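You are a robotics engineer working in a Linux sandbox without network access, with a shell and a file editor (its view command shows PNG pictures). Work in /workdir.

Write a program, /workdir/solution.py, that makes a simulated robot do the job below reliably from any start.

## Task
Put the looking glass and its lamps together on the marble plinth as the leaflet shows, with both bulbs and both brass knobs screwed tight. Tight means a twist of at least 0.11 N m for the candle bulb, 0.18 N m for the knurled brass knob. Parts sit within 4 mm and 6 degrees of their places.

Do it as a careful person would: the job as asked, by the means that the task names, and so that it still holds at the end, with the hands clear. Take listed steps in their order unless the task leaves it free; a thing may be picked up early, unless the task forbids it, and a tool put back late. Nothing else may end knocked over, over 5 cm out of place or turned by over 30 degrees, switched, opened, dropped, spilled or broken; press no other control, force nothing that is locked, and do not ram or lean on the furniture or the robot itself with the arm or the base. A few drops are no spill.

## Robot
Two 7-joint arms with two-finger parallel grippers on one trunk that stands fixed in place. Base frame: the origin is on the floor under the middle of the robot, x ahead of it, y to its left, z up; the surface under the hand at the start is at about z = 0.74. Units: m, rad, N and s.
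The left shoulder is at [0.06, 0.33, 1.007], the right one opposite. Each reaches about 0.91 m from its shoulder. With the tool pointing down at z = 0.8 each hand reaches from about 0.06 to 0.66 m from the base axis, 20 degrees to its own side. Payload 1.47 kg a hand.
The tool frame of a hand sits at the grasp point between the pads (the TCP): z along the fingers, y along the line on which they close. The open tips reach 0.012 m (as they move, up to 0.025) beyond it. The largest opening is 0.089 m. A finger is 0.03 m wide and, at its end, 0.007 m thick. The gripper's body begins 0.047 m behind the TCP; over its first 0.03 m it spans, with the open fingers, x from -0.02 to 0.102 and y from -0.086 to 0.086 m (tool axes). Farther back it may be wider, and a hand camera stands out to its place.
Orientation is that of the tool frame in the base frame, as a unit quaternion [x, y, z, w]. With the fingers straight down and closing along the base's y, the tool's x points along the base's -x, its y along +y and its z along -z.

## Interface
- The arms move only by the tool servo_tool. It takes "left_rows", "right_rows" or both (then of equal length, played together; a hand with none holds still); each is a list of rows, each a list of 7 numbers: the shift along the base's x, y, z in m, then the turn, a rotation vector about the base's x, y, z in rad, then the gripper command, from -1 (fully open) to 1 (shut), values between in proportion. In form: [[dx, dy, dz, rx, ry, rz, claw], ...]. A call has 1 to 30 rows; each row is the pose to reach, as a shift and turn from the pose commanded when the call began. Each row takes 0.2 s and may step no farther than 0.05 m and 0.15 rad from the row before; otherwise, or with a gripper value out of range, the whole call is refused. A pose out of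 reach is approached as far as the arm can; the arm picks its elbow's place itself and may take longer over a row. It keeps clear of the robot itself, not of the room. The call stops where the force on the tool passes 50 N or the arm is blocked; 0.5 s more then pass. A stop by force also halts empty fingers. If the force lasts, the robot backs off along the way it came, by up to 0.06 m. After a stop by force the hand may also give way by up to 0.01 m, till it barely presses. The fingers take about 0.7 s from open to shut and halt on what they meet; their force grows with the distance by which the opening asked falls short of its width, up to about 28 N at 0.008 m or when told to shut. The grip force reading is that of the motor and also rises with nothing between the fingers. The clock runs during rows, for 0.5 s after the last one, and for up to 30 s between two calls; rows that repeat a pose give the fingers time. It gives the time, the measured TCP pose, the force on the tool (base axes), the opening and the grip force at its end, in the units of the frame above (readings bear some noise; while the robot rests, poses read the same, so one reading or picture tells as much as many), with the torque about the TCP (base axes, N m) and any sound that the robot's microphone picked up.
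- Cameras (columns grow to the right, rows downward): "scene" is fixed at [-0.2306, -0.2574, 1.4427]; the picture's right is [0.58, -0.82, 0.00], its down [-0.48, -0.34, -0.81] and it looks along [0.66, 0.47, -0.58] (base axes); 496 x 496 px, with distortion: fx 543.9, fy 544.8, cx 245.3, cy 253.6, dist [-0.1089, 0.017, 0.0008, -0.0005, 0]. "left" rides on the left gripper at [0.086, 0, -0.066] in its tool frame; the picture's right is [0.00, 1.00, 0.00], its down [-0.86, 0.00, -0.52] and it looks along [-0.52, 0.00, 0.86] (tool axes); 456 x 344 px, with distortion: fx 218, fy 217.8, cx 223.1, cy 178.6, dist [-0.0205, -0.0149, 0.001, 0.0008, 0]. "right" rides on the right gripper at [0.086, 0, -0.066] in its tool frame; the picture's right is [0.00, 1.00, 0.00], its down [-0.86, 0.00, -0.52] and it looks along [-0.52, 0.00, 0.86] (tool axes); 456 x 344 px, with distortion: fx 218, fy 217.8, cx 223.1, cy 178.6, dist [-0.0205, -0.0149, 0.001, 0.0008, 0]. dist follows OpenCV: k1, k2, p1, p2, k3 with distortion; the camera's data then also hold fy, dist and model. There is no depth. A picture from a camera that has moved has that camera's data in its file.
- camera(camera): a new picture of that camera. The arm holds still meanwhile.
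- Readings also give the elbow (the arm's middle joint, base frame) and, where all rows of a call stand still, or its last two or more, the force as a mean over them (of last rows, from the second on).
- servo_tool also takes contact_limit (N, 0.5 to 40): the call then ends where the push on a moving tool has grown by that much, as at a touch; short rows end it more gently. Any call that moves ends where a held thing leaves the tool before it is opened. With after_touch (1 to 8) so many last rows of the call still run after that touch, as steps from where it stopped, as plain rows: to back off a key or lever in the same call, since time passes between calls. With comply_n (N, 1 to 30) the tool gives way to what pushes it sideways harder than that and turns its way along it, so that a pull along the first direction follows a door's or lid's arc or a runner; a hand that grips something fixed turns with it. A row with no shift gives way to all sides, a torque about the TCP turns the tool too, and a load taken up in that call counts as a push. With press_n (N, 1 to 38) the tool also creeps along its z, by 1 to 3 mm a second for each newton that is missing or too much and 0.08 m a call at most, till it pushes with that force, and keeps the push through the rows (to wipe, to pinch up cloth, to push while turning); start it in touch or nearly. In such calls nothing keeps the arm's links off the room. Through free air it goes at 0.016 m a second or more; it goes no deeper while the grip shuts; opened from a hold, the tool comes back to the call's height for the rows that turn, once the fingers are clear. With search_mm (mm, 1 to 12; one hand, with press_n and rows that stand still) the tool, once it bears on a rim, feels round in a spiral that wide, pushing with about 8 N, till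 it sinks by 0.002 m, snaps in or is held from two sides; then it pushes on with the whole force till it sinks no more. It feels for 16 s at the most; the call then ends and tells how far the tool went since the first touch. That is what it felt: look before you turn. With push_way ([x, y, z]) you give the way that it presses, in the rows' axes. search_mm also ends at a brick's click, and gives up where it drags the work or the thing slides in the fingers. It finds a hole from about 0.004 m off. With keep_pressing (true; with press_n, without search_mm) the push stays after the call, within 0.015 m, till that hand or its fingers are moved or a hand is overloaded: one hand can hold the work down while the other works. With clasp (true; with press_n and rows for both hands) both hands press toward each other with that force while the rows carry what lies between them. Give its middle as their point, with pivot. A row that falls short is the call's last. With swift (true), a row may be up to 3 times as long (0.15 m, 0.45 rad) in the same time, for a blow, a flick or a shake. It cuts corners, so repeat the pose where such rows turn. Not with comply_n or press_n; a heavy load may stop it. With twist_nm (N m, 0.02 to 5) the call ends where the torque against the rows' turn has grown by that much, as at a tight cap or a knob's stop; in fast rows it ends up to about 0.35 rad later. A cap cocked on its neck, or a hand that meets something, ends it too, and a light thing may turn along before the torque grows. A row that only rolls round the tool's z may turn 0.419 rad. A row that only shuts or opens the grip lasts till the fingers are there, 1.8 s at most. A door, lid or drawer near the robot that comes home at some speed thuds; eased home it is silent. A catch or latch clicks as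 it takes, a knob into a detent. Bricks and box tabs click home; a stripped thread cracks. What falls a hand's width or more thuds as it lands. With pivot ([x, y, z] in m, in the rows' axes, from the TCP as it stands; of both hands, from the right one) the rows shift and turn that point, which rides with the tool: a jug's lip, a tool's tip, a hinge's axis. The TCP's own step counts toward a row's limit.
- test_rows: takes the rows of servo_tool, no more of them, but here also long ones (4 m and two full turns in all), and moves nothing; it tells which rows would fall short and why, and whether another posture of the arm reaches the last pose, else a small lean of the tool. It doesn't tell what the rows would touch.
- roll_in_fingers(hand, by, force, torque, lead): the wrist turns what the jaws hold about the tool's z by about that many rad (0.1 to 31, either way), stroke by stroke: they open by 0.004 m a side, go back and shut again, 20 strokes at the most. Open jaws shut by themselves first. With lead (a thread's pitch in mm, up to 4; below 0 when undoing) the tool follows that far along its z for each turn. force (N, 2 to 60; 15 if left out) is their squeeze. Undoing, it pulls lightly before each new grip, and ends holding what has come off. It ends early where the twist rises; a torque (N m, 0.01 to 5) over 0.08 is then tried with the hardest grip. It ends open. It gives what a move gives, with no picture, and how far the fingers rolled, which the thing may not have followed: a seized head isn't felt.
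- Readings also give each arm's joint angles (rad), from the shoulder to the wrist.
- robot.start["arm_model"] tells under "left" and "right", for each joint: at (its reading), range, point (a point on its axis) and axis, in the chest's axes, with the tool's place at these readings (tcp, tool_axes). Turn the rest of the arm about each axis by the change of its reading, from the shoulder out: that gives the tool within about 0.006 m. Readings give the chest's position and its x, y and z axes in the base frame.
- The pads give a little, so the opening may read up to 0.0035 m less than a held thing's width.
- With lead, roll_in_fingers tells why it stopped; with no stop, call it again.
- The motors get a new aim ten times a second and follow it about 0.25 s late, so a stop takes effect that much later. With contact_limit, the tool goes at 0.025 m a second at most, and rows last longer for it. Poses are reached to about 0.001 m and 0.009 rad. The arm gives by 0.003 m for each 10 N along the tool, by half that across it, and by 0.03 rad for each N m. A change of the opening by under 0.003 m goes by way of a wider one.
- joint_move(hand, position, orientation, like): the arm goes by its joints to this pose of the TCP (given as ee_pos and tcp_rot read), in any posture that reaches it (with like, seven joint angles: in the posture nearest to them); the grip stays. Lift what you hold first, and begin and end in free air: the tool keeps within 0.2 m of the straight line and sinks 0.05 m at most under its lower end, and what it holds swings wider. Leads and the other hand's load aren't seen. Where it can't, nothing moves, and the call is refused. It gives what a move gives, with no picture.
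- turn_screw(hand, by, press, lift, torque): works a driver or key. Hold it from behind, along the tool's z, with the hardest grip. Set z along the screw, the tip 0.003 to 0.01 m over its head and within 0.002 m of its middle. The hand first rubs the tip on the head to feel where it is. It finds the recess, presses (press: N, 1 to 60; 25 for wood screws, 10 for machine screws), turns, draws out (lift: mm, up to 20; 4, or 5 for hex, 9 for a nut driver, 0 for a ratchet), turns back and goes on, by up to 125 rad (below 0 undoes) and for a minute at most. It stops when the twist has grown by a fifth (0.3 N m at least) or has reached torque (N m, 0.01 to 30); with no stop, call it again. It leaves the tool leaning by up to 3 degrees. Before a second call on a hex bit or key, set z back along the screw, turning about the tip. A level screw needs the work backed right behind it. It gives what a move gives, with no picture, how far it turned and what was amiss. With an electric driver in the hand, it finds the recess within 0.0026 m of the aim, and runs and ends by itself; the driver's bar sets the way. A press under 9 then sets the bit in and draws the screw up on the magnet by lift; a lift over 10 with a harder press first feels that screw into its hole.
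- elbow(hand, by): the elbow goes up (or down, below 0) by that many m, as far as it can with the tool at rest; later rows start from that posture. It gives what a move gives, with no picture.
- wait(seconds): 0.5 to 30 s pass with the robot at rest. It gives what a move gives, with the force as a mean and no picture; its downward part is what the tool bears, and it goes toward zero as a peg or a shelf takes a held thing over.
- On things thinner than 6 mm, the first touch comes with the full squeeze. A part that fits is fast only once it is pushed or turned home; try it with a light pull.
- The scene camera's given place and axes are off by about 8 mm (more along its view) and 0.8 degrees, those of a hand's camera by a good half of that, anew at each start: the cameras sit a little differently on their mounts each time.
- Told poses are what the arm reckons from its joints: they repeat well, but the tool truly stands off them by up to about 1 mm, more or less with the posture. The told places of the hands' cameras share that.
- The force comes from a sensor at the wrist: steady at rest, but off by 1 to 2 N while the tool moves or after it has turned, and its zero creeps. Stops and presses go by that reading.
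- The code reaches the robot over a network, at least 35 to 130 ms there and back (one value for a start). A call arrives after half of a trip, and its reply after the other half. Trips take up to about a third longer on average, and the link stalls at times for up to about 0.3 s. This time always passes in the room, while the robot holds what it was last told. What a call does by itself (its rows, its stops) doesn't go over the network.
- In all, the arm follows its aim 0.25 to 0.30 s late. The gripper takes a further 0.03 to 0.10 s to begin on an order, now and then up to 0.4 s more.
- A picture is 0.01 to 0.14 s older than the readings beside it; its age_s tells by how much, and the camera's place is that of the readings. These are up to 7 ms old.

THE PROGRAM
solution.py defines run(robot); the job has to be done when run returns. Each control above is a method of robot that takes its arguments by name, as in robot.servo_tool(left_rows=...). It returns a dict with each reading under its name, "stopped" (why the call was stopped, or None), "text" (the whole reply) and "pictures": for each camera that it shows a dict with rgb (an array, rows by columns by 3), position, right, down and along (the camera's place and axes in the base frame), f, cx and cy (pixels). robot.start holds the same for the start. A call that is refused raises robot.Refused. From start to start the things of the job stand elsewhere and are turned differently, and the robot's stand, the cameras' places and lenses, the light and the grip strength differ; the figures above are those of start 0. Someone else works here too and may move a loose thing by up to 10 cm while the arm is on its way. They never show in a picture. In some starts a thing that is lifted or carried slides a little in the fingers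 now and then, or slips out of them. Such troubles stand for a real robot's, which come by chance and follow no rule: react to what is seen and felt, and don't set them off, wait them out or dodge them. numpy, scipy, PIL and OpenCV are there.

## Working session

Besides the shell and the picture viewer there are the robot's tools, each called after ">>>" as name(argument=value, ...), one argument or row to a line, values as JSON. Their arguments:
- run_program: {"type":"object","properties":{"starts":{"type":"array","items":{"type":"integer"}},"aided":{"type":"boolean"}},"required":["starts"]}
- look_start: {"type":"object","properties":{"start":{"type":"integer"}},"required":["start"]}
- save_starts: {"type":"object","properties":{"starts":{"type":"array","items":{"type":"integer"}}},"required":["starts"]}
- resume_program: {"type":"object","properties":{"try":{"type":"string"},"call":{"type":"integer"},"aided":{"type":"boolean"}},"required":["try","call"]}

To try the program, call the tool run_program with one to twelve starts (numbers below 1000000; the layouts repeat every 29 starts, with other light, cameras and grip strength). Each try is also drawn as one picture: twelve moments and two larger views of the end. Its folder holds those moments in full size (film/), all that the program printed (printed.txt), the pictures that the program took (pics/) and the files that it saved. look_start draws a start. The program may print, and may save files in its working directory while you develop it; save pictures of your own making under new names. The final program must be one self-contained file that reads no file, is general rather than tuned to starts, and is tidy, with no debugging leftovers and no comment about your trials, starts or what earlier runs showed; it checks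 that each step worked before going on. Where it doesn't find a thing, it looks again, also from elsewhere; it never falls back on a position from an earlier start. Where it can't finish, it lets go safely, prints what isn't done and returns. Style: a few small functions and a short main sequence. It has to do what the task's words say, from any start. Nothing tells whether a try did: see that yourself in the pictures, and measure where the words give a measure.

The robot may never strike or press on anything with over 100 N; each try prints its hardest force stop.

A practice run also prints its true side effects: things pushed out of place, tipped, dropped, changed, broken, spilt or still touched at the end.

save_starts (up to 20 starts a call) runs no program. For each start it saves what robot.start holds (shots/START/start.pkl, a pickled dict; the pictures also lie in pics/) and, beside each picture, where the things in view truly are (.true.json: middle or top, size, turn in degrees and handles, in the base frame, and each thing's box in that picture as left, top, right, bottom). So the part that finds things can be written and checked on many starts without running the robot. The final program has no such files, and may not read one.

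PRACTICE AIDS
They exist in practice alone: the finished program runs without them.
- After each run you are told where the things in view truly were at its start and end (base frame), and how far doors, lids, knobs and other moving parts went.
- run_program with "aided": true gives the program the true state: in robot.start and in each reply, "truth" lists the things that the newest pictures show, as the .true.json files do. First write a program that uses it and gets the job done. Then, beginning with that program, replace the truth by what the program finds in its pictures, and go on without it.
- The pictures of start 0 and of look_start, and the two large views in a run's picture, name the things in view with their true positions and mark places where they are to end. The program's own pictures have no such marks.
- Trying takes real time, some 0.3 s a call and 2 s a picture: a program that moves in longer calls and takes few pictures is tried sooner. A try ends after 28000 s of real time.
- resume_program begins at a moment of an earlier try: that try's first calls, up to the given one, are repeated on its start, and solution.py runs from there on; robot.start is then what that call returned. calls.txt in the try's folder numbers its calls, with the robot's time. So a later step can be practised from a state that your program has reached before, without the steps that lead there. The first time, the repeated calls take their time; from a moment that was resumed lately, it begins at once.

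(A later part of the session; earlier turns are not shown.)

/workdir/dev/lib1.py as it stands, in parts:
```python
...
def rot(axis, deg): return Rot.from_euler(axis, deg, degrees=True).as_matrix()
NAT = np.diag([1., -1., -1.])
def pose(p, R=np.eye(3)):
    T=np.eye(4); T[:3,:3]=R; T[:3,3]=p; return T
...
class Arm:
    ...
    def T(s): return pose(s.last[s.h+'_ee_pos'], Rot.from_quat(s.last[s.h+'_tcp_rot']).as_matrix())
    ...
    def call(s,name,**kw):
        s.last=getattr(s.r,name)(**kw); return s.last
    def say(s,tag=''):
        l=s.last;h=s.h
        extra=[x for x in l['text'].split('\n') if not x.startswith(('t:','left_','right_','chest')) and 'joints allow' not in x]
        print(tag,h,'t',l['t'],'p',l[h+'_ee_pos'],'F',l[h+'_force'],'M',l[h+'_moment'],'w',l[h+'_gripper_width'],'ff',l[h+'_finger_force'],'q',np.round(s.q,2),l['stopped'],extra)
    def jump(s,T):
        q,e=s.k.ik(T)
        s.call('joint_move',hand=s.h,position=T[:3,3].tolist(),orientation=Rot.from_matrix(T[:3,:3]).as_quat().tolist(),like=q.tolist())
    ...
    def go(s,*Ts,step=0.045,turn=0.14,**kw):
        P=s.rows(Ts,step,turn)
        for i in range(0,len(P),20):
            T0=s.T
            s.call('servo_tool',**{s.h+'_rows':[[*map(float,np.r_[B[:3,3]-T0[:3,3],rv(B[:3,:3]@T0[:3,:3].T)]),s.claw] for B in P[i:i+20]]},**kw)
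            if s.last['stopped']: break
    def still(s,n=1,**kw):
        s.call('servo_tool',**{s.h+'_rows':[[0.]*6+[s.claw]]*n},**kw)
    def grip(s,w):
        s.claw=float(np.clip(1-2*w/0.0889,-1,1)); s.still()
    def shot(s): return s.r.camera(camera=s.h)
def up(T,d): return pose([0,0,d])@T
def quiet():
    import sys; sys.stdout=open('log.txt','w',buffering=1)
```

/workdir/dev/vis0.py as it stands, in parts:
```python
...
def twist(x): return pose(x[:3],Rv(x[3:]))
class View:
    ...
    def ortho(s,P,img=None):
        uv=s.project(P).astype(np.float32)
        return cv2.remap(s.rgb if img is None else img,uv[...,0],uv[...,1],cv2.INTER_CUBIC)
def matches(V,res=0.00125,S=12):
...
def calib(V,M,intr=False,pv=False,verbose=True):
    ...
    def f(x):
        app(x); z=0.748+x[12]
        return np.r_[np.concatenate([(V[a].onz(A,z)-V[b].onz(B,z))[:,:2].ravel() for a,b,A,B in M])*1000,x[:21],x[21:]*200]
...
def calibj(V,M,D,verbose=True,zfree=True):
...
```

```bash
cd /workdir; cat >> dev/vis0.py <<'E'
MOUNT=pose([0.0863,0,-0.066],Rot.from_matrix(np.array([[0,1,0],[-0.856,0,-0.517],[-0.517,0,0.856]]).T).as_matrix())
def load(d,name='survey.pkl'):
    D=pickle.load(open(d+'/'+name,'rb'))
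    V=[View(l['pic'],l['hand']) for l in D['log']]
    for v,l in zip(V,D['log']): v.C=v.told=l['T']@MOUNT; v.T=l['T']; v.w=l['w']
    return D,V
E
cat > dev/t2.py <<'E'
from vis0 import *
for d in sys.argv[1:]:
    D,V=load(d)
    calib(V,matches(V)); M=matches(V,S=4); calibj(V,M,D)
    print(np.array([((v.E@v.T)[:3,3]-v.T[:3,3])*1000 for v in V]).T.round(1))
E
python dev/t2.py runs/004_start0 runs/005_start0 runs/004_start3 runs/005_start3
```

```text
n 2201 med 0.339 [ 0.53  1.33  1.33 -3.86 -1.46  1.58  2.72 -4.28 -4.16  4.42 -9.83 -8.04 -0.53] [0. 0. 0. 0. 0. 0. 0. 0.]
J med 0.275 [ 0.35  0.68  2.39 -4.58 -0.8   1.48  2.61 -3.47 -4.86  5.74 -9.85 -8.77  0.02] [ 2.3 -0.6  1.2 -3.   0.5  2.3 -0.  -4.2 -0.1  1.1  1.6  1.8  0.3 -1.4]
[[-0.2  0.3 -0.4 -0.6 -0.1  0.9  0.9  0.3 -0.4 -0.3 -0.4  0.   0.5  0.6  0.1  0.5 -0.1  0.2]
 [-1.3 -1.3 -1.5 -1.1 -1.  -1.  -1.8 -1.8 -1.8 -0.7 -1.4 -1.6 -1.7 -1.2 -1.  -1.2 -1.1 -1.1]
 [ 1.3  1.3  1.4  1.4  1.4  1.4  1.5  1.5  1.5 -0.8 -0.8 -0.8 -0.8 -0.8 -0.8 -0.6 -0.6 -0.6]]
n 1897 med 0.3 [ 0.38  1.19  0.94 -3.7  -1.64  2.85  2.07 -5.91 -4.18 -0.3  -8.97 -8.52  0.17] [0. 0. 0. 0. 0. 0. 0. 0.]
J med 0.234 [  0.5    0.51   2.12  -3.62  -2.29   4.39   1.77  -7.02  -3.71  -2.08  -7.18 -10.16  -0.12] [-3.  -0.7 -0.3 -3.9  1.   3.7 -0.3  4.7 -0.8 -2.7 -1.8 -2.3 -0.1  4. ]
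[[ 0.6  0.5  1.   0.7  0.1 -0.4 -0.3  0.2  0.8  0.4  0.4  0.2 -0.2 -0.1  0.2 -0.1  0.2 -0. ]
 [ 0.9  1.   0.9  1.1  1.   1.   1.5  1.6  1.8  0.4  0.8  0.9  1.1  0.7  0.6  0.9  0.8  0.8]
 [ 1.6  1.6  1.7  1.7  1.7  1.7  1.8  1.8  1.8  1.2  1.4  1.4  1.5  1.3  1.2  1.2  1.1  1.2]]
n 2905 med 0.359 [-0.08  2.32 -0.44 -3.72 -6.55 -2.79  3.26 -0.79  0.13  1.98  1.63  2.23  0.41] [0. 0. 0. 0. 0. 0. 0. 0.]
J med 0.24 [-0.05  0.32  0.26 -7.82 -6.74 -2.18  3.28 -0.8  -0.02  2.29  2.1   2.1  -0.18] [-1.4  3.8  1.9 -5.9  1.   3.1  0.2 -1.2 -0.3  0.3  2.   0.1 -2.7 -0. ]
[[ 0.8  1.   0.7  0.5  0.5  0.8  1.2  1.1  0.9  0.2 -0.   0.1  0.2  0.2  0.2  0.4  0.2  0.3]
 [-0.6 -0.4 -0.9 -0.7 -0.2  0.2 -0.1 -0.4 -0.6 -0.3 -0.5 -0.4 -0.3 -0.1 -0.1 -0.3 -0.3 -0.3]
 [ 1.   0.9  0.7  1.1  1.4  1.2  0.5  0.5  0.4 -0.5 -0.4 -0.4 -0.5 -0.5 -0.5 -0.5 -0.5 -0.5]]
n 3273 med 0.294 [ 1.06  2.5  -2.24 -4.83 -9.64 -4.37  3.7  -0.22 -0.97  1.39  0.58  3.44  1.96] [0. 0. 0. 0. 0. 0. 0. 0.]
J med 0.237 [ 1.11  2.88 -2.57 -5.09 -9.16 -6.51  3.71 -0.35 -0.69  0.79  0.28  4.68  0.71] [ 2.   2.6 -1.8  3.9 -0.6 -2.8 -1.1  2.6  2.2 -0.2  0.5  0.  -1.  -0.9]
[[-0.5 -0.7 -0.6 -0.2 -0.1 -0.2 -0.3 -0.3 -0.3  0.2  0.2 -0.2 -0.6 -0.7 -0.3 -1.  -0.7 -0.8]
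 [ 0.2  0.1  0.4  0.  -0.  -0.  -0.  -0.  -0.1  0.9  1.3  1.4  1.5  1.   1.   0.9  0.9  0.9]
 [-2.4 -2.4 -2.6 -2.6 -2.5 -2.6 -3.  -3.  -3.  -0.9 -1.3 -1.3 -1.5 -1.3 -1.  -1.4 -1.2 -1.3]]
```

```bash
cd /workdir; cat dev/lib1.py > solution.py; cat >> solution.py <<'E'
def run(robot):
    quiet()
    L,R=Arm(robot,'left'),Arm(robot,'right')
    log=[]
    def P(p,yaw=0,tilt=0): return pose(p,rot('z',yaw)@rot('y',-tilt)@NAT)
    def snap(a,tag=''):
        a.call('wait',seconds=0.5); a.say(tag)
        c=a.shot(); log.append(dict(tag=tag,hand=a.h,pic=c['pictures'][a.h],T=a.T,q=a.q,w=a.last[a.h+'_gripper_width'],truth=c.get('truth'),other=(R if a is L else L).T))
    R.go(pose([0.36,-0.25,1.08],R.T[:3,:3])); R.jump(P([0.42,-0.48,1.08]))
    L.jump(P([0.465,0.3,1.02],150))
    for y in (150,90,30,-30,-90,-150): L.go(P([0.465,0.3,0.89],y)); snap(L,'cal')
    for y,p in ((-90,[0.465,0.33,0.84]),(0,[0.45,0.31,0.84]),(90,[0.465,0.29,0.84])): L.go(P(p,y)); snap(L,'cal')
    L.go(P([0.465,0.29,0.95],45)); L.go(P([0.40,0.53,0.95],0)); 
    for y,p in ((0,[0.33,0.53,0.88]),(-90,[0.375,0.55,0.84]),(0,[0.26,0.53,0.83]),(90,[0.375,0.51,0.84]),(180,[0.30,0.53,0.82])): L.go(P(p,y)); snap(L,'post')
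    L.go(P([0.42,0.52,1.08],90)); L.go(P([0.42,0.52,1.08],0))
    R.jump(P([0.465,0.1,1.02],-120))
    for y in (-120,-60,0,60,120,180): R.go(P([0.465,0.1,0.89],y)); snap(R,'cal')
    R.go(P([0.465,0.1,0.93],90),P([0.46,-0.083,0.93],0))
    side=pose([0.45,0.0,1.04],rot('x',-59)@rot('z',90)@NAT)
    for name,xy,z,yaw,w in (('knob',(0.46,-0.083),0.773,-30,0.05),('bulb',(0.269,-0.183),0.795,0,0.06),('shade',(0.413,0.0),0.85,0,0.08)):
        R.claw=-1.; R.go(P([*xy,0.93],yaw),P([*xy,z+0.06],yaw)); snap(R,name+' pre'); R.grip(w); R.go(P([*xy,z],yaw),step=0.02); snap(R,name+' open'); R.grip(0); snap(R,name+' shut')
        R.go(P([*xy,1.0],yaw)); R.go(P([0.45,-0.09,1.04],90)); snap(R,name+' held')
        L.go(P([0.45,0.25,1.08],90),side); snap(L,name+' side')
        L.go(P([0.45,0.35,1.08],90))
        R.go(P([*xy,1.0],yaw),P([*xy,z+0.01],yaw)); R.go(P([*xy,z-0.005],yaw),step=0.002,contact_limit=3); R.say('down'); R.grip(w); R.go(P([*xy,0.93],yaw))
    R.go(P([0.465,0.18,0.9],20))
    for w in (0.089,0.07,0.054,0.035,0.02,0.006): R.grip(w); snap(R,'finger')
    pickle.dump(dict(log=log,start=robot.start),open('survey.pkl','wb'))
E
```

```text
(no output)
```

>>> run_program(
  starts=[0],
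  aided=true,
)

```text
start 0: the program ran to its end; ended at 212 s after 155 calls; force stops 0; side effects: none; picture: runs/006_start0/film.png
truly, at the start (base frame, m): frosted lamp shade middle [0.326, 0.123, 0.805], turned -113.0 degrees; grooved post middle [0.375, 0.568, 0.758], turned -90.0 degrees; frosted lamp shade middle [0.413, 0.0, 0.805], turned 95.0 degrees; grooved post middle [0.375, 0.498, 0.758], turned -90.0 degrees; two-sided mirror pane middle [0.535, 0.503, 0.823], turned -90.0 degrees; top rail middle [0.36, 0.276, 0.756], turned 102.0 degrees; candle bulb middle [0.546, 0.178, 0.794], turned 65.0 degrees; knurled brass knob middle [0.391, -0.141, 0.762], turned -78.0 degrees; candle bulb middle [0.269, -0.183, 0.786], turned -145.0 degrees; knurled brass knob middle [0.46, -0.083, 0.762], turned -58.0 degrees; marble plinth middle [0.465, 0.218, 0.778], turned -90.0 degrees; green felt board middle [0.405, 0.218, 0.756], turned -90.0 degrees; looking glass leaflet middle [0.719, 0.194, 0.873], turned -96.0 degrees
truly, at the end (base frame, m): frosted lamp shade middle [0.326, 0.123, 0.805], turned -113.0 degrees; grooved post middle [0.375, 0.568, 0.758], turned -90.0 degrees; frosted lamp shade middle [0.413, -0.001, 0.805], turned 95.0 degrees; grooved post middle [0.375, 0.498, 0.758], turned -90.0 degrees; two-sided mirror pane middle [0.535, 0.503, 0.823], turned -90.0 degrees; top rail middle [0.36, 0.276, 0.756], turned 102.0 degrees; candle bulb middle [0.546, 0.178, 0.794], turned 65.0 degrees; knurled brass knob middle [0.391, -0.141, 0.762], turned -78.0 degrees; candle bulb middle [0.27, -0.183, 0.786], turned -145.0 degrees; knurled brass knob middle [0.361, -0.101, 0.762], turned -56.0 degrees; marble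 plinth middle [0.465, 0.218, 0.778], turned -90.0 degrees; green felt board middle [0.405, 0.218, 0.756], turned -90.0 degrees; looking glass leaflet middle [0.719, 0.194, 0.873], turned -96.0 degrees
```

```bash
cd /workdir; grep -v '^cal\|^post' runs/006_start0/log.txt | cut -c1-150; cat > dev/t4.py <<'E'
from vis0 import *
D,V=load('runs/006_start0')
W=[v for v,l in zip(V,D['log']) if l['tag']=='cal']
calib(W,matches(W)); x=calib(W,matches(W,S=4)); np.save('dev/x0.npy',x)
from PIL import Image
ims=[v.rgb for v,l in zip(V,D['log']) if l['tag'].endswith(('open','held','side'))]
M=np.vstack([np.hstack(ims[i:i+3]) for i in (0,3,6)]); Image.fromarray(cv2.resize(M,None,fx=1.4,fy=1.4,interpolation=cv2.INTER_CUBIC)).save('v/a.jpg',quality=92)
E
python dev/t4.py
```

```text
knob pre right t 103.8 p [0.46, -0.0828, 0.8329] F [0.1, 0.3, 0.4] M [-0.17, -0.03, -0.06] w 0.0889 ff 0.1 q [ 0.2   0.21  0.36  2.21 -0.1   0.74  1.1
knob open right t 107.8 p [0.4601, -0.0829, 0.7726] F [-0.1, 0.0, 0.5] M [-0.13, -0.04, -0.06] w 0.05 ff 0.1 q [ 0.2   0.35  0.35  2.24 -0.23  0.57  1
knob shut right t 110.3 p [0.4601, -0.083, 0.7726] F [0.1, 0.2, 0.6] M [-0.16, 0.0, -0.05] w 0.0 ff 22.9 q [ 0.2   0.35  0.35  2.24 -0.23  0.57  1.24]
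knob held right t 117.0 p [0.4503, -0.0898, 1.0411] F [-0.4, 0.4, 0.5] M [-0.16, -0.08, -0.03] w 0.0 ff 22.7 q [ 0.2  -0.08  0.34  1.91  0.03  1.3  -1
knob side left t 122.9 p [0.4501, -0.0003, 1.0399] F [-0.2, -0.5, -0.1] M [0.02, 0.0, 0.03] w 0.0889 ff 0.1 q [ 0.33 -0.13  0.06  2.26  1.25  0.99  1.
down right t 132.1 p [0.4598, -0.0833, 0.7724] F [-0.2, -0.1, 0.3] M [0.05, -0.01, -0.01] w 0.0 ff 22.2 q [ 0.23  0.35  0.32  2.24 -0.2   0.57  1.22] 
bulb pre right t 138.0 p [0.2692, -0.1828, 0.8547] F [-0.1, 0.0, 0.3] M [-0.02, -0.01, 0.0] w 0.0889 ff 0.0 q [ 0.36 -0.63  0.29  2.92  0.22  0.84  0.
bulb open right t 141.7 p [0.2692, -0.1827, 0.7954] F [-0.1, -0.1, 0.2] M [0.01, -0.01, 0.0] w 0.0601 ff 0.0 q [ 0.36 -0.4   0.32  2.99  0.25  0.54  0
bulb shut right t 144.8 p [0.2692, -0.1827, 0.7954] F [-0.1, -0.1, 0.1] M [0.01, -0.02, 0.0] w 0.0338 ff 28.5 q [ 0.36 -0.4   0.32  2.99  0.25  0.54  
bulb held right t 150.9 p [0.4504, -0.0904, 1.04] F [-0.1, -0.1, 0.1] M [0.04, 0.0, 0.02] w 0.0338 ff 27.8 q [ 0.53 -0.07  0.02  1.91 -0.    1.3  -1.0
bulb side left t 155.1 p [0.4498, 0.0012, 1.0402] F [-0.2, -0.8, -0.2] M [0.03, 0.0, 0.03] w 0.0889 ff 0.1 q [ 0.34 -0.13  0.05  2.26  1.24  1.    1.2
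down right t 163.7 p [0.2699, -0.1827, 0.7955] F [0.1, 0.3, 0.0] M [-0.04, 0.02, 0.01] w 0.0338 ff 28.4 q [ 0.36 -0.39  0.32  2.99  0.24  0.54  0.45] 
shade pre right t 169.5 p [0.4135, 0.0002, 0.9097] F [0.2, 0.2, -0.2] M [-0.02, 0.04, 0.01] w 0.0889 ff 0.1 q [ 0.31  0.13  0.45  2.08 -0.07  0.96  0.
shade open right t 173.0 p [0.4126, -0.0005, 0.8504] F [0.1, 0.1, 0.0] M [-0.01, 0.03, 0.0] w 0.0799 ff 0.0 q [ 0.33  0.22  0.44  2.15 -0.13  0.79  0.
shade shut right t 176.0 p [0.4126, -0.0003, 0.8504] F [0.2, -0.1, -0.1] M [0.01, 0.03, -0.01] w 0.0536 ff 28.0 q [ 0.33  0.22  0.44  2.15 -0.13  0.79
shade held right t 181.8 p [0.4506, -0.0899, 1.0402] F [0.3, 0.2, -0.8] M [0.02, 0.06, 0.01] w 0.0536 ff 27.7 q [ 0.23 -0.07  0.31  1.91  0.02  1.3  -
shade side left t 185.9 p [0.4502, 0.0001, 1.0401] F [0.1, -0.8, -0.3] M [0.03, 0.02, -0.02] w 0.0889 ff 0.0 q [ 0.3  -0.13  0.08  2.26  1.25  1.    1
down right t 194.1 p [0.4131, -0.0002, 0.8505] F [0.0, -0.3, 0.2] M [0.07, -0.02, 0.0] w 0.0536 ff 27.7 q [ 0.34  0.22  0.42  2.15 -0.12  0.8   0.84] 
finger right t 200.4 p [0.4652, 0.1792, 0.9011] F [0.1, -0.3, -0.2] M [0.03, 0.03, -0.01] w 0.0889 ff 0.0 q [ 0.61  0.74  0.44  1.24 -0.31  1.23  0.71
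finger right t 202.7 p [0.4652, 0.1792, 0.9011] F [0.0, 0.0, -0.1] M [0.0, 0.01, 0.0] w 0.0695 ff 0.0 q [ 0.61  0.74  0.44  1.24 -0.31  1.23  0.71] No
finger right t 205.0 p [0.4652, 0.1792, 0.9011] F [-0.1, -0.3, 0.0] M [0.04, -0.01, -0.01] w 0.054 ff 0.1 q [ 0.61  0.74  0.44  1.24 -0.31  1.23  0.71
finger right t 207.3 p [0.4652, 0.1792, 0.9011] F [-0.1, -0.1, -0.1] M [0.01, -0.01, -0.01] w 0.0349 ff 0.1 q [ 0.61  0.74  0.44  1.24 -0.31  1.23  0.
finger right t 209.6 p [0.4652, 0.1792, 0.9011] F [0.0, -0.4, 0.0] M [0.05, 0.01, -0.01] w 0.0202 ff 0.1 q [ 0.61  0.74  0.44  1.24 -0.31  1.23  0.71]
finger right t 211.8 p [0.4652, 0.1792, 0.9011] F [0.1, -0.1, -0.2] M [0.02, 0.02, 0.0] w 0.0058 ff 0.1 q [ 0.61  0.74  0.44  1.24 -0.31  1.23  0.71] 
n 301 med 0.174 [ -0.44   4.42  -4.21  -4.87   1.15   1.6    1.91  -2.16 -10.14   0.71  -8.83  -6.99   6.37] [0. 0. 0. 0. 0. 0. 0. 0.]
n 349 med 0.146 [ -0.67   8.53 -10.62  -4.44   3.09  -2.02   1.53   1.23 -15.86  -0.76  -7.09  -9.91  14.09] [0. 0. 0. 0. 0. 0. 0. 0.]
```

View /workdir/v/a.jpg

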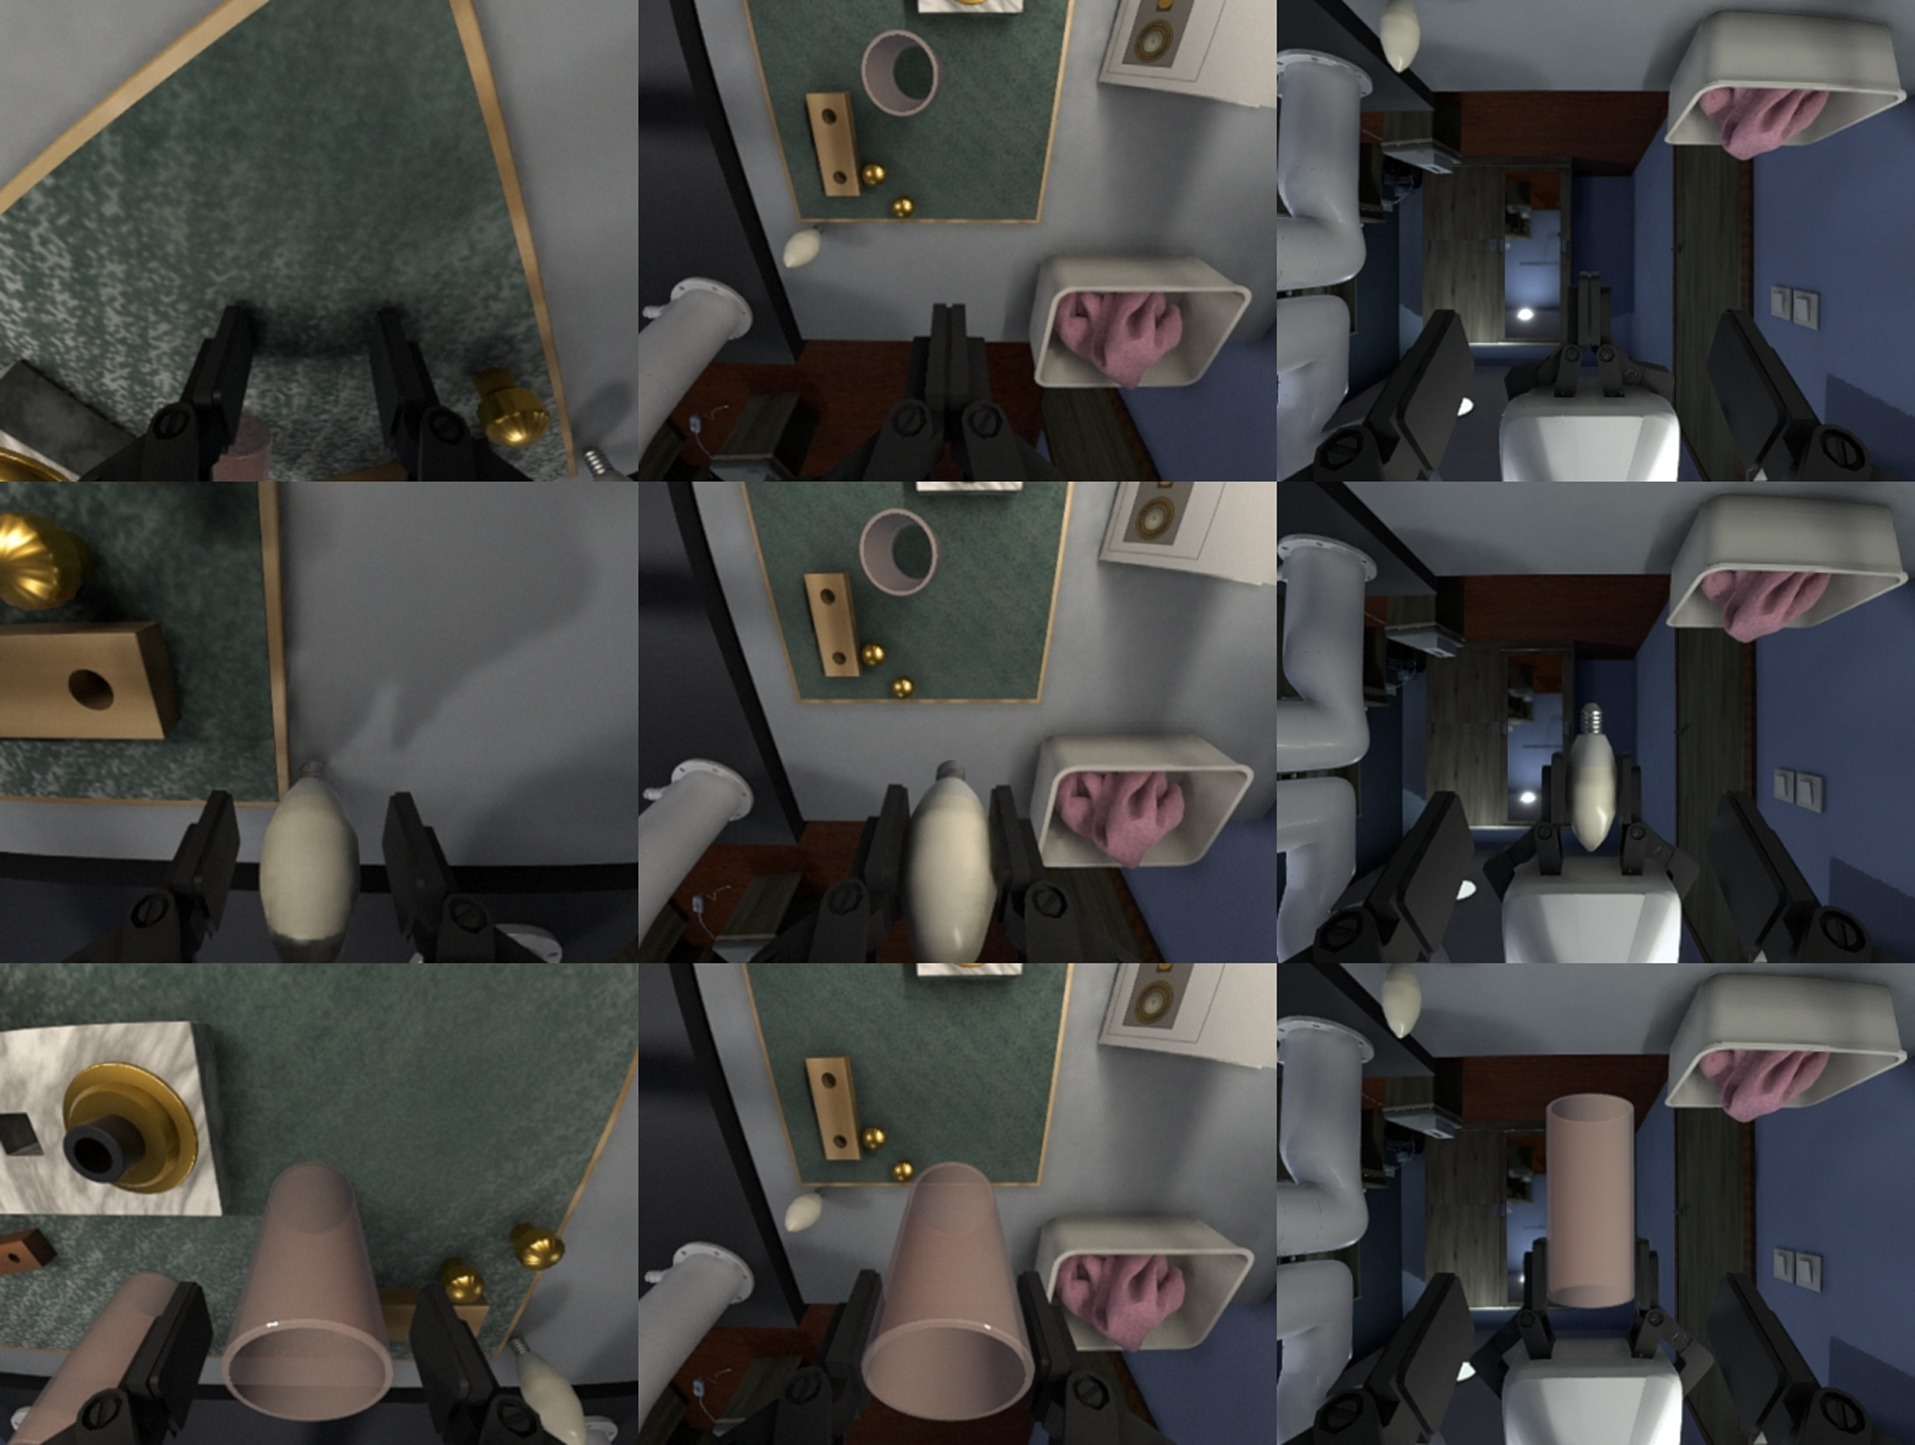

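```bash
cd /workdir; sed -i 's/app(x); z=0.748+x\[12\]$/app(x); z=0.748/' dev/vis0.py; cat > dev/t5.py <<'E'
from vis0 import *
from PIL import Image
D,V=load('runs/006_start0')
tags=[l['tag'] for l in D['log']]
W=[v for v,t in zip(V,tags) if t in('cal','post') or t.endswith(('pre','held'))]
calib(W,matches(W)); x=calib(W,matches(W,S=4)); np.save('dev/x0.npy',x)
E
python dev/t5.py; cat > dev/meas.py <<'E'
from vis0 import *
from PIL import Image
def loadcal(d):
    D,V=load(d); x=np.load('dev/x0.npy')
    for v,l in zip(V,D['log']): v.C=v.told@twist(x[:6] if v.hand=='left' else x[6:12]); v.tag=l.get('tag'); v.other=l.get('other')
    return D,V
def panel(v,o,a,b,ra,rb,ppm=6,gamma=0.6,step=5):
    A=np.arange(ra[0]*ppm,ra[1]*ppm)/ppm;B=np.arange(rb[0]*ppm,rb[1]*ppm)/ppm
    P=np.array(o)+A[None,:,None]*np.array(a)/1000+B[:,None,None]*np.array(b)/1000
    im=((v.ortho(P)/255.)**gamma*255).astype(np.uint8); g=im.copy()
    for t in range(-400,400,step):
        c=(255,0,255) if t%10==0 else (0,255,255)
        if ra[0]<t<ra[1]: cv2.line(g,((t-ra[0])*ppm,0),((t-ra[0])*ppm,9999),c)
        if rb[0]<t<rb[1]: cv2.line(g,(0,(t-rb[0])*ppm),(9999,(t-rb[0])*ppm),c)
    im=cv2.addWeighted(im,.75,g,.25,0)
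    for t in range(-400,400,10):
        if ra[0]<t<ra[1]: cv2.putText(im,str(t),((t-ra[0])*ppm-8,12),0,.4,(255,255,0))
        if rb[0]<t<rb[1]: cv2.putText(im,str(t),(0,(t-rb[0])*ppm+4),0,.4,(255,255,0))
    return im
def sheet(rows,out='v/a.jpg'):
    R=[]
    for r in rows:
        h=max(i.shape[0] for i in r); R.append(np.hstack([np.pad(i,((0,h-i.shape[0]),(0,4),(0,0))) for i in r]))
    w=max(r.shape[1] for r in R); Image.fromarray(np.vstack([np.pad(r,((0,4),(0,w-r.shape[1]),(0,0))) for r in R])).save(out,quality=92)
E
cat > dev/t6.py <<'E'
from meas import *
D,V=loadcal('runs/006_start0')
X,Y,Z=np.eye(3); o=np.array([.465,.218,0])
r1=[panel(V[6],o+.778*Z,Y,X,(55,180),(-50,50),5),panel(V[8],o+.778*Z,Y,X,(55,180),(-50,50),5),panel(V[7],o+.808*Z,Y,X,(110,150),(-20,20),12)]
r2=[panel(V[8],o+.13*Y+.778*Z,X,-Z,(-45,45),(-50,45),6),panel(V[11],[.275,.568,.758],Y,-Z,(-20,20),(-20,20),12),panel(V[10],[.375,.568,.758],X,Y,(60,110),(-20,20),12)]
sheet([r1,r2])
b=[v for v in V if v.tag=='bulb side'][0]; T=b.other; s=[v for v in V if v.tag=='shade side'][0];k=[v for v in V if v.tag=='knob side'][0]
sheet([[panel(b,T[:3,3],T[:3,1],T[:3,2],(-75,75),(-70,55),7),panel(k,T[:3,3],T[:3,1],T[:3,2],(-65,30),(-70,55),7)]],'v/b.jpg')
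E
python dev/t6.py
```

```text
n 845 med 0.152 [-0.4   1.03  1.25 -4.97  1.14  1.25  1.29 -5.69 -4.46  0.   -6.71 -6.85  0.  ] [0. 0. 0. 0. 0. 0. 0. 0.]
n 1143 med 0.162 [-0.36  1.14  1.08 -4.66  1.02  1.02  0.86 -5.17 -4.44  2.1  -5.52 -7.54  0.  ] [0. 0. 0. 0. 0. 0. 0. 0.]
```

View /workdir/v/a.jpg

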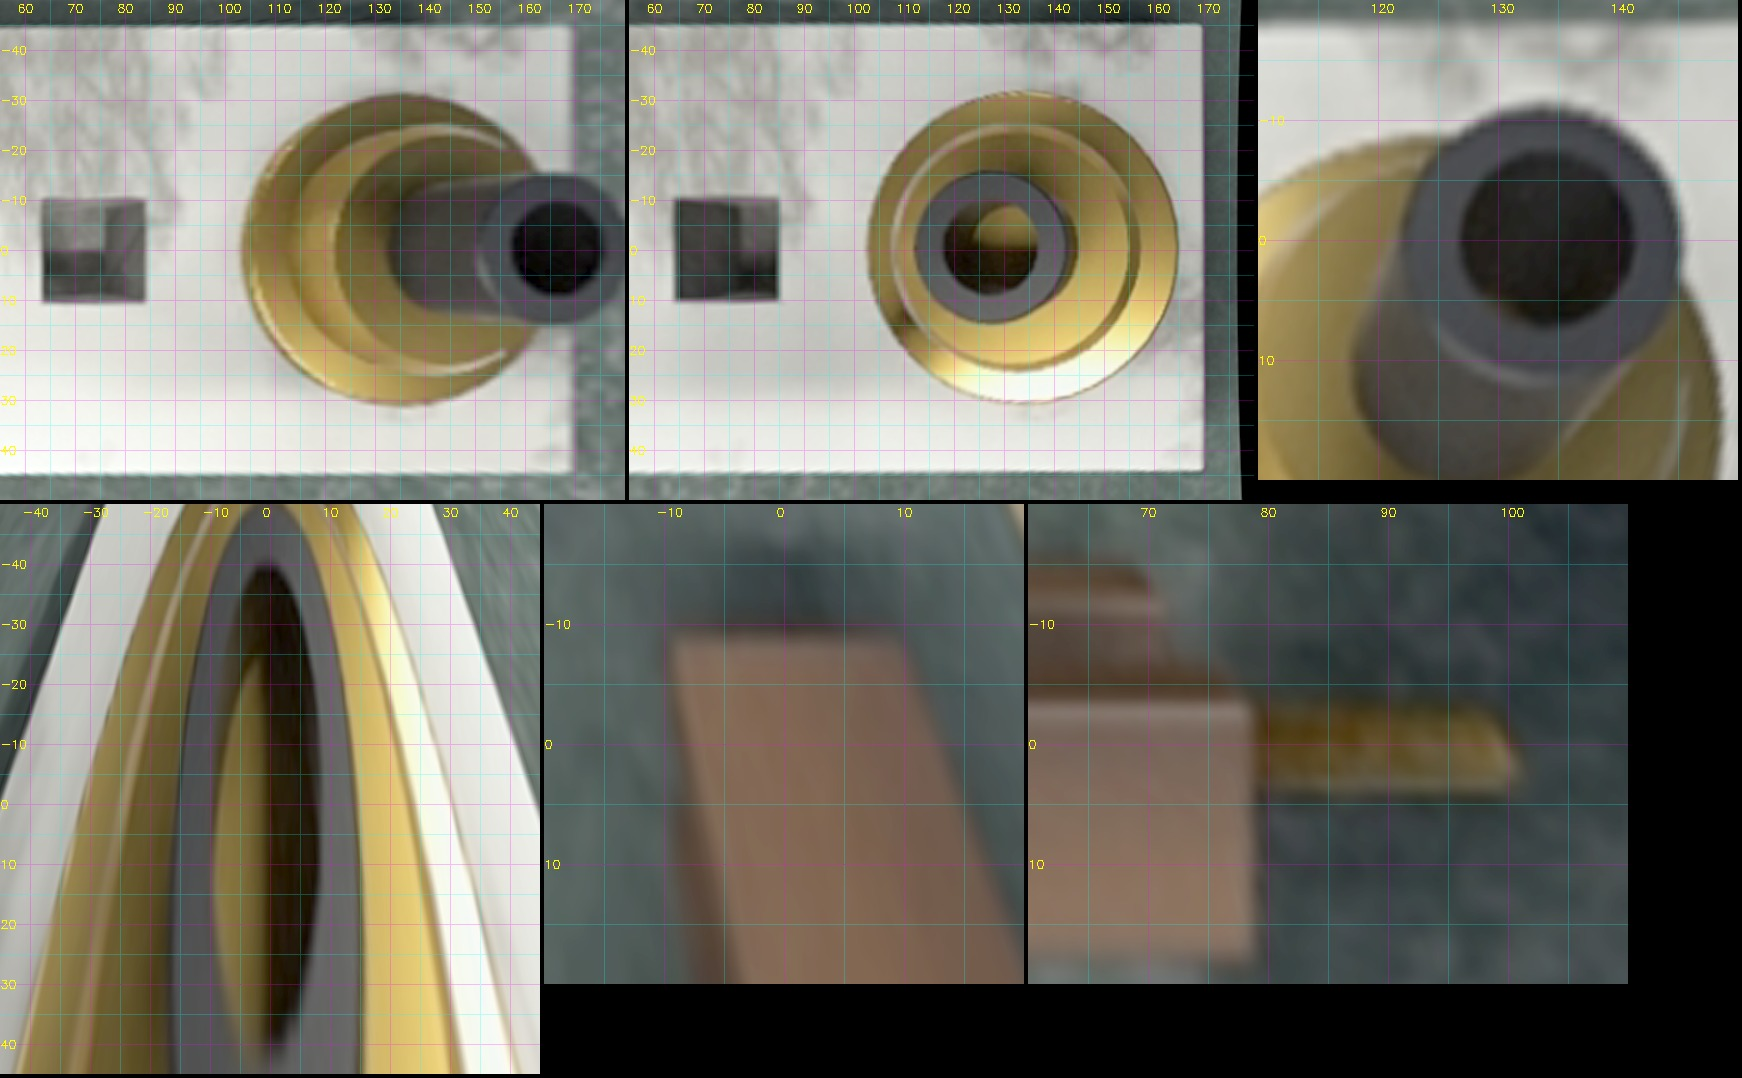

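View /workdir/v/b.jpg

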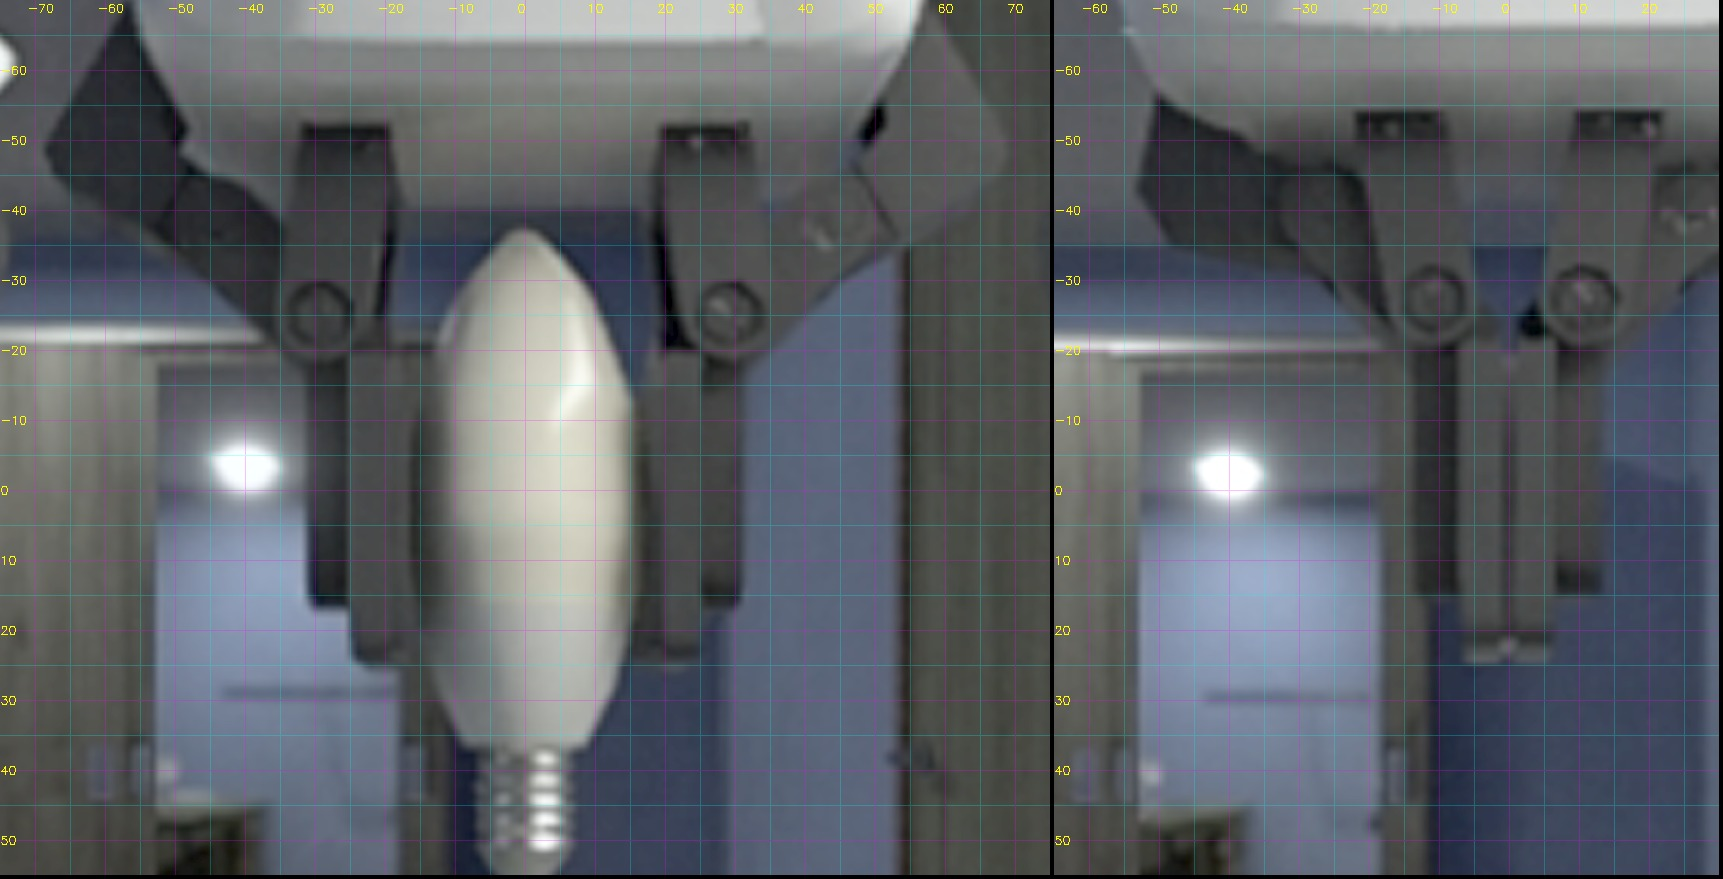

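```bash
cd /workdir
cat > dev/exp_common.py <<'E'
def P(p,yaw=0,tilt=0): return pose(p,rot('z',yaw)@rot('y',-tilt)@NAT)
LOG=[]
def snap(a,tag=''):
    c=a.shot(); LOG.append(dict(tag=tag,hand=a.h,pic=c['pictures'][a.h],T=a.T,q=a.q,w=a.last[a.h+'_gripper_width'],truth=c.get('truth')))
    pickle.dump(dict(log=LOG),open('survey.pkl','wb')); return c.get('truth')
def true(a,name,near):
    T=[t for t in snap(a,name) if name in t['name']]
    t=min(T,key=lambda t:np.linalg.norm(np.array(t['centre'][:2])-near[:2])); print('  truth',t); return t
def pick(a,name,near,dz,yaw,w):
    a.go(P([*near,0.98],yaw)); a.go(P([*near,0.92],yaw)); t=true(a,name,near); xy=t['centre'][:2]; z=t['foot_top_z'][0]+dz
    a.grip(w); a.go(P([*xy,0.92],yaw),P([*xy,z+0.02],yaw)); a.go(P([*xy,z],yaw),step=0.01); a.grip(0); a.say('picked'); a.go(P([*xy,z+0.13],yaw)); a.say('lifted')
E
cat dev/lib1.py dev/exp_common.py > solution.py; cat >> solution.py <<'E'
def run(robot):
    quiet()
    L,R=Arm(robot,'left'),Arm(robot,'right')
    R.go(pose([0.36,-0.25,1.08],R.T[:3,:3])); R.jump(P([0.42,-0.48,1.08]))
    L.jump(P([0.465,0.3,1.02],90))
    for a,near,sy,yaw,off in ((L,[0.546,0.178],0.3525,90,0),(R,[0.269,-0.183],0.0825,0,0.002)):
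        pick(a,'bulb',near,0.06,yaw,0.055)
        a.go(P([0.465+off,sy,0.94],yaw),P([0.465+off,sy,0.875],yaw)); a.go(P([0.465+off,sy,0.872],yaw)); a.say('above'); snap(a,'above')
        a.go(P([0.465+off,sy,0.845],yaw),step=0.002,contact_limit=3); a.say('touch'); true(a,'bulb',[0.465,sy])
        if off:
            a.still(3,press_n=8,search_mm=4); a.say('search'); true(a,'bulb',[0.465,sy])
        for k in range(3):
            a.call('roll_in_fingers',hand=a.h,by=20,force=15,torque=0.16,lead=2.8); a.say('roll'); true(a,'bulb',[0.465,sy])
            if a.last['stopped']: break
        a.grip(0.055); a.go(up(a.T,0.1)); true(a,'bulb',[0.465,sy])
        a.jump(P([0.42,0.5 if a is L else -0.1,1.05]))
E
```

```text
(no output)
```

>>> run_program(
  starts=[0],
  aided=true,
)

```text
start 0: the program ran to its end; ended at 216 s after 45 calls; force stops 0; side effects: none; picture: runs/007_start0/film.png
truly, at the start (base frame, m): frosted lamp shade middle [0.326, 0.123, 0.805], turned -113.0 degrees; grooved post middle [0.375, 0.568, 0.758], turned -90.0 degrees; frosted lamp shade middle [0.413, 0.0, 0.805], turned 95.0 degrees; grooved post middle [0.375, 0.498, 0.758], turned -90.0 degrees; two-sided mirror pane middle [0.535, 0.503, 0.823], turned -90.0 degrees; top rail middle [0.36, 0.276, 0.756], turned 102.0 degrees; candle bulb middle [0.546, 0.178, 0.794], turned 65.0 degrees; knurled brass knob middle [0.391, -0.141, 0.762], turned -78.0 degrees; candle bulb middle [0.269, -0.183, 0.786], turned -145.0 degrees; knurled brass knob middle [0.46, -0.083, 0.762], turned -58.0 degrees; marble plinth middle [0.465, 0.218, 0.778], turned -90.0 degrees; green felt board middle [0.405, 0.218, 0.756], turned -90.0 degrees; looking glass leaflet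 middle [0.719, 0.194, 0.873], turned -96.0 degrees
truly, at the end (base frame, m): frosted lamp shade middle [0.326, 0.123, 0.805], turned -113.0 degrees; grooved post middle [0.375, 0.568, 0.758], turned -90.0 degrees; frosted lamp shade middle [0.413, 0.0, 0.805], turned 95.0 degrees; grooved post middle [0.375, 0.498, 0.758], turned -90.0 degrees; two-sided mirror pane middle [0.535, 0.503, 0.823], turned -90.0 degrees; top rail middle [0.36, 0.276, 0.756], turned 102.0 degrees; candle bulb middle [0.465, 0.352, 0.837], turned 73.0 degrees; knurled brass knob middle [0.391, -0.141, 0.762], turned -78.0 degrees; candle bulb middle [0.465, 0.084, 0.837], turned -137.0 degrees; knurled brass knob middle [0.46, -0.083, 0.762], turned -58.0 degrees; marble plinth middle [0.465, 0.218, 0.778], turned -90.0 degrees; green felt board middle [0.405, 0.218, 0.756], turned -90.0 degrees; pink t-shirt middle [0.684, -0.306, 0.781], its own corners (two of the hem, then the upper outer ends) [[0.765, -0.31, 0.745], [0.679, -0.329, 0.746], [0.663, -0.224, 0.755], [0.742, -0.365, 0.75]], the middle of its top edge [0.589, -0.253, 0.745], 16% lying open; small washing tub middle [0.69, -0.302, 0.785], turned 90.0 degrees
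```

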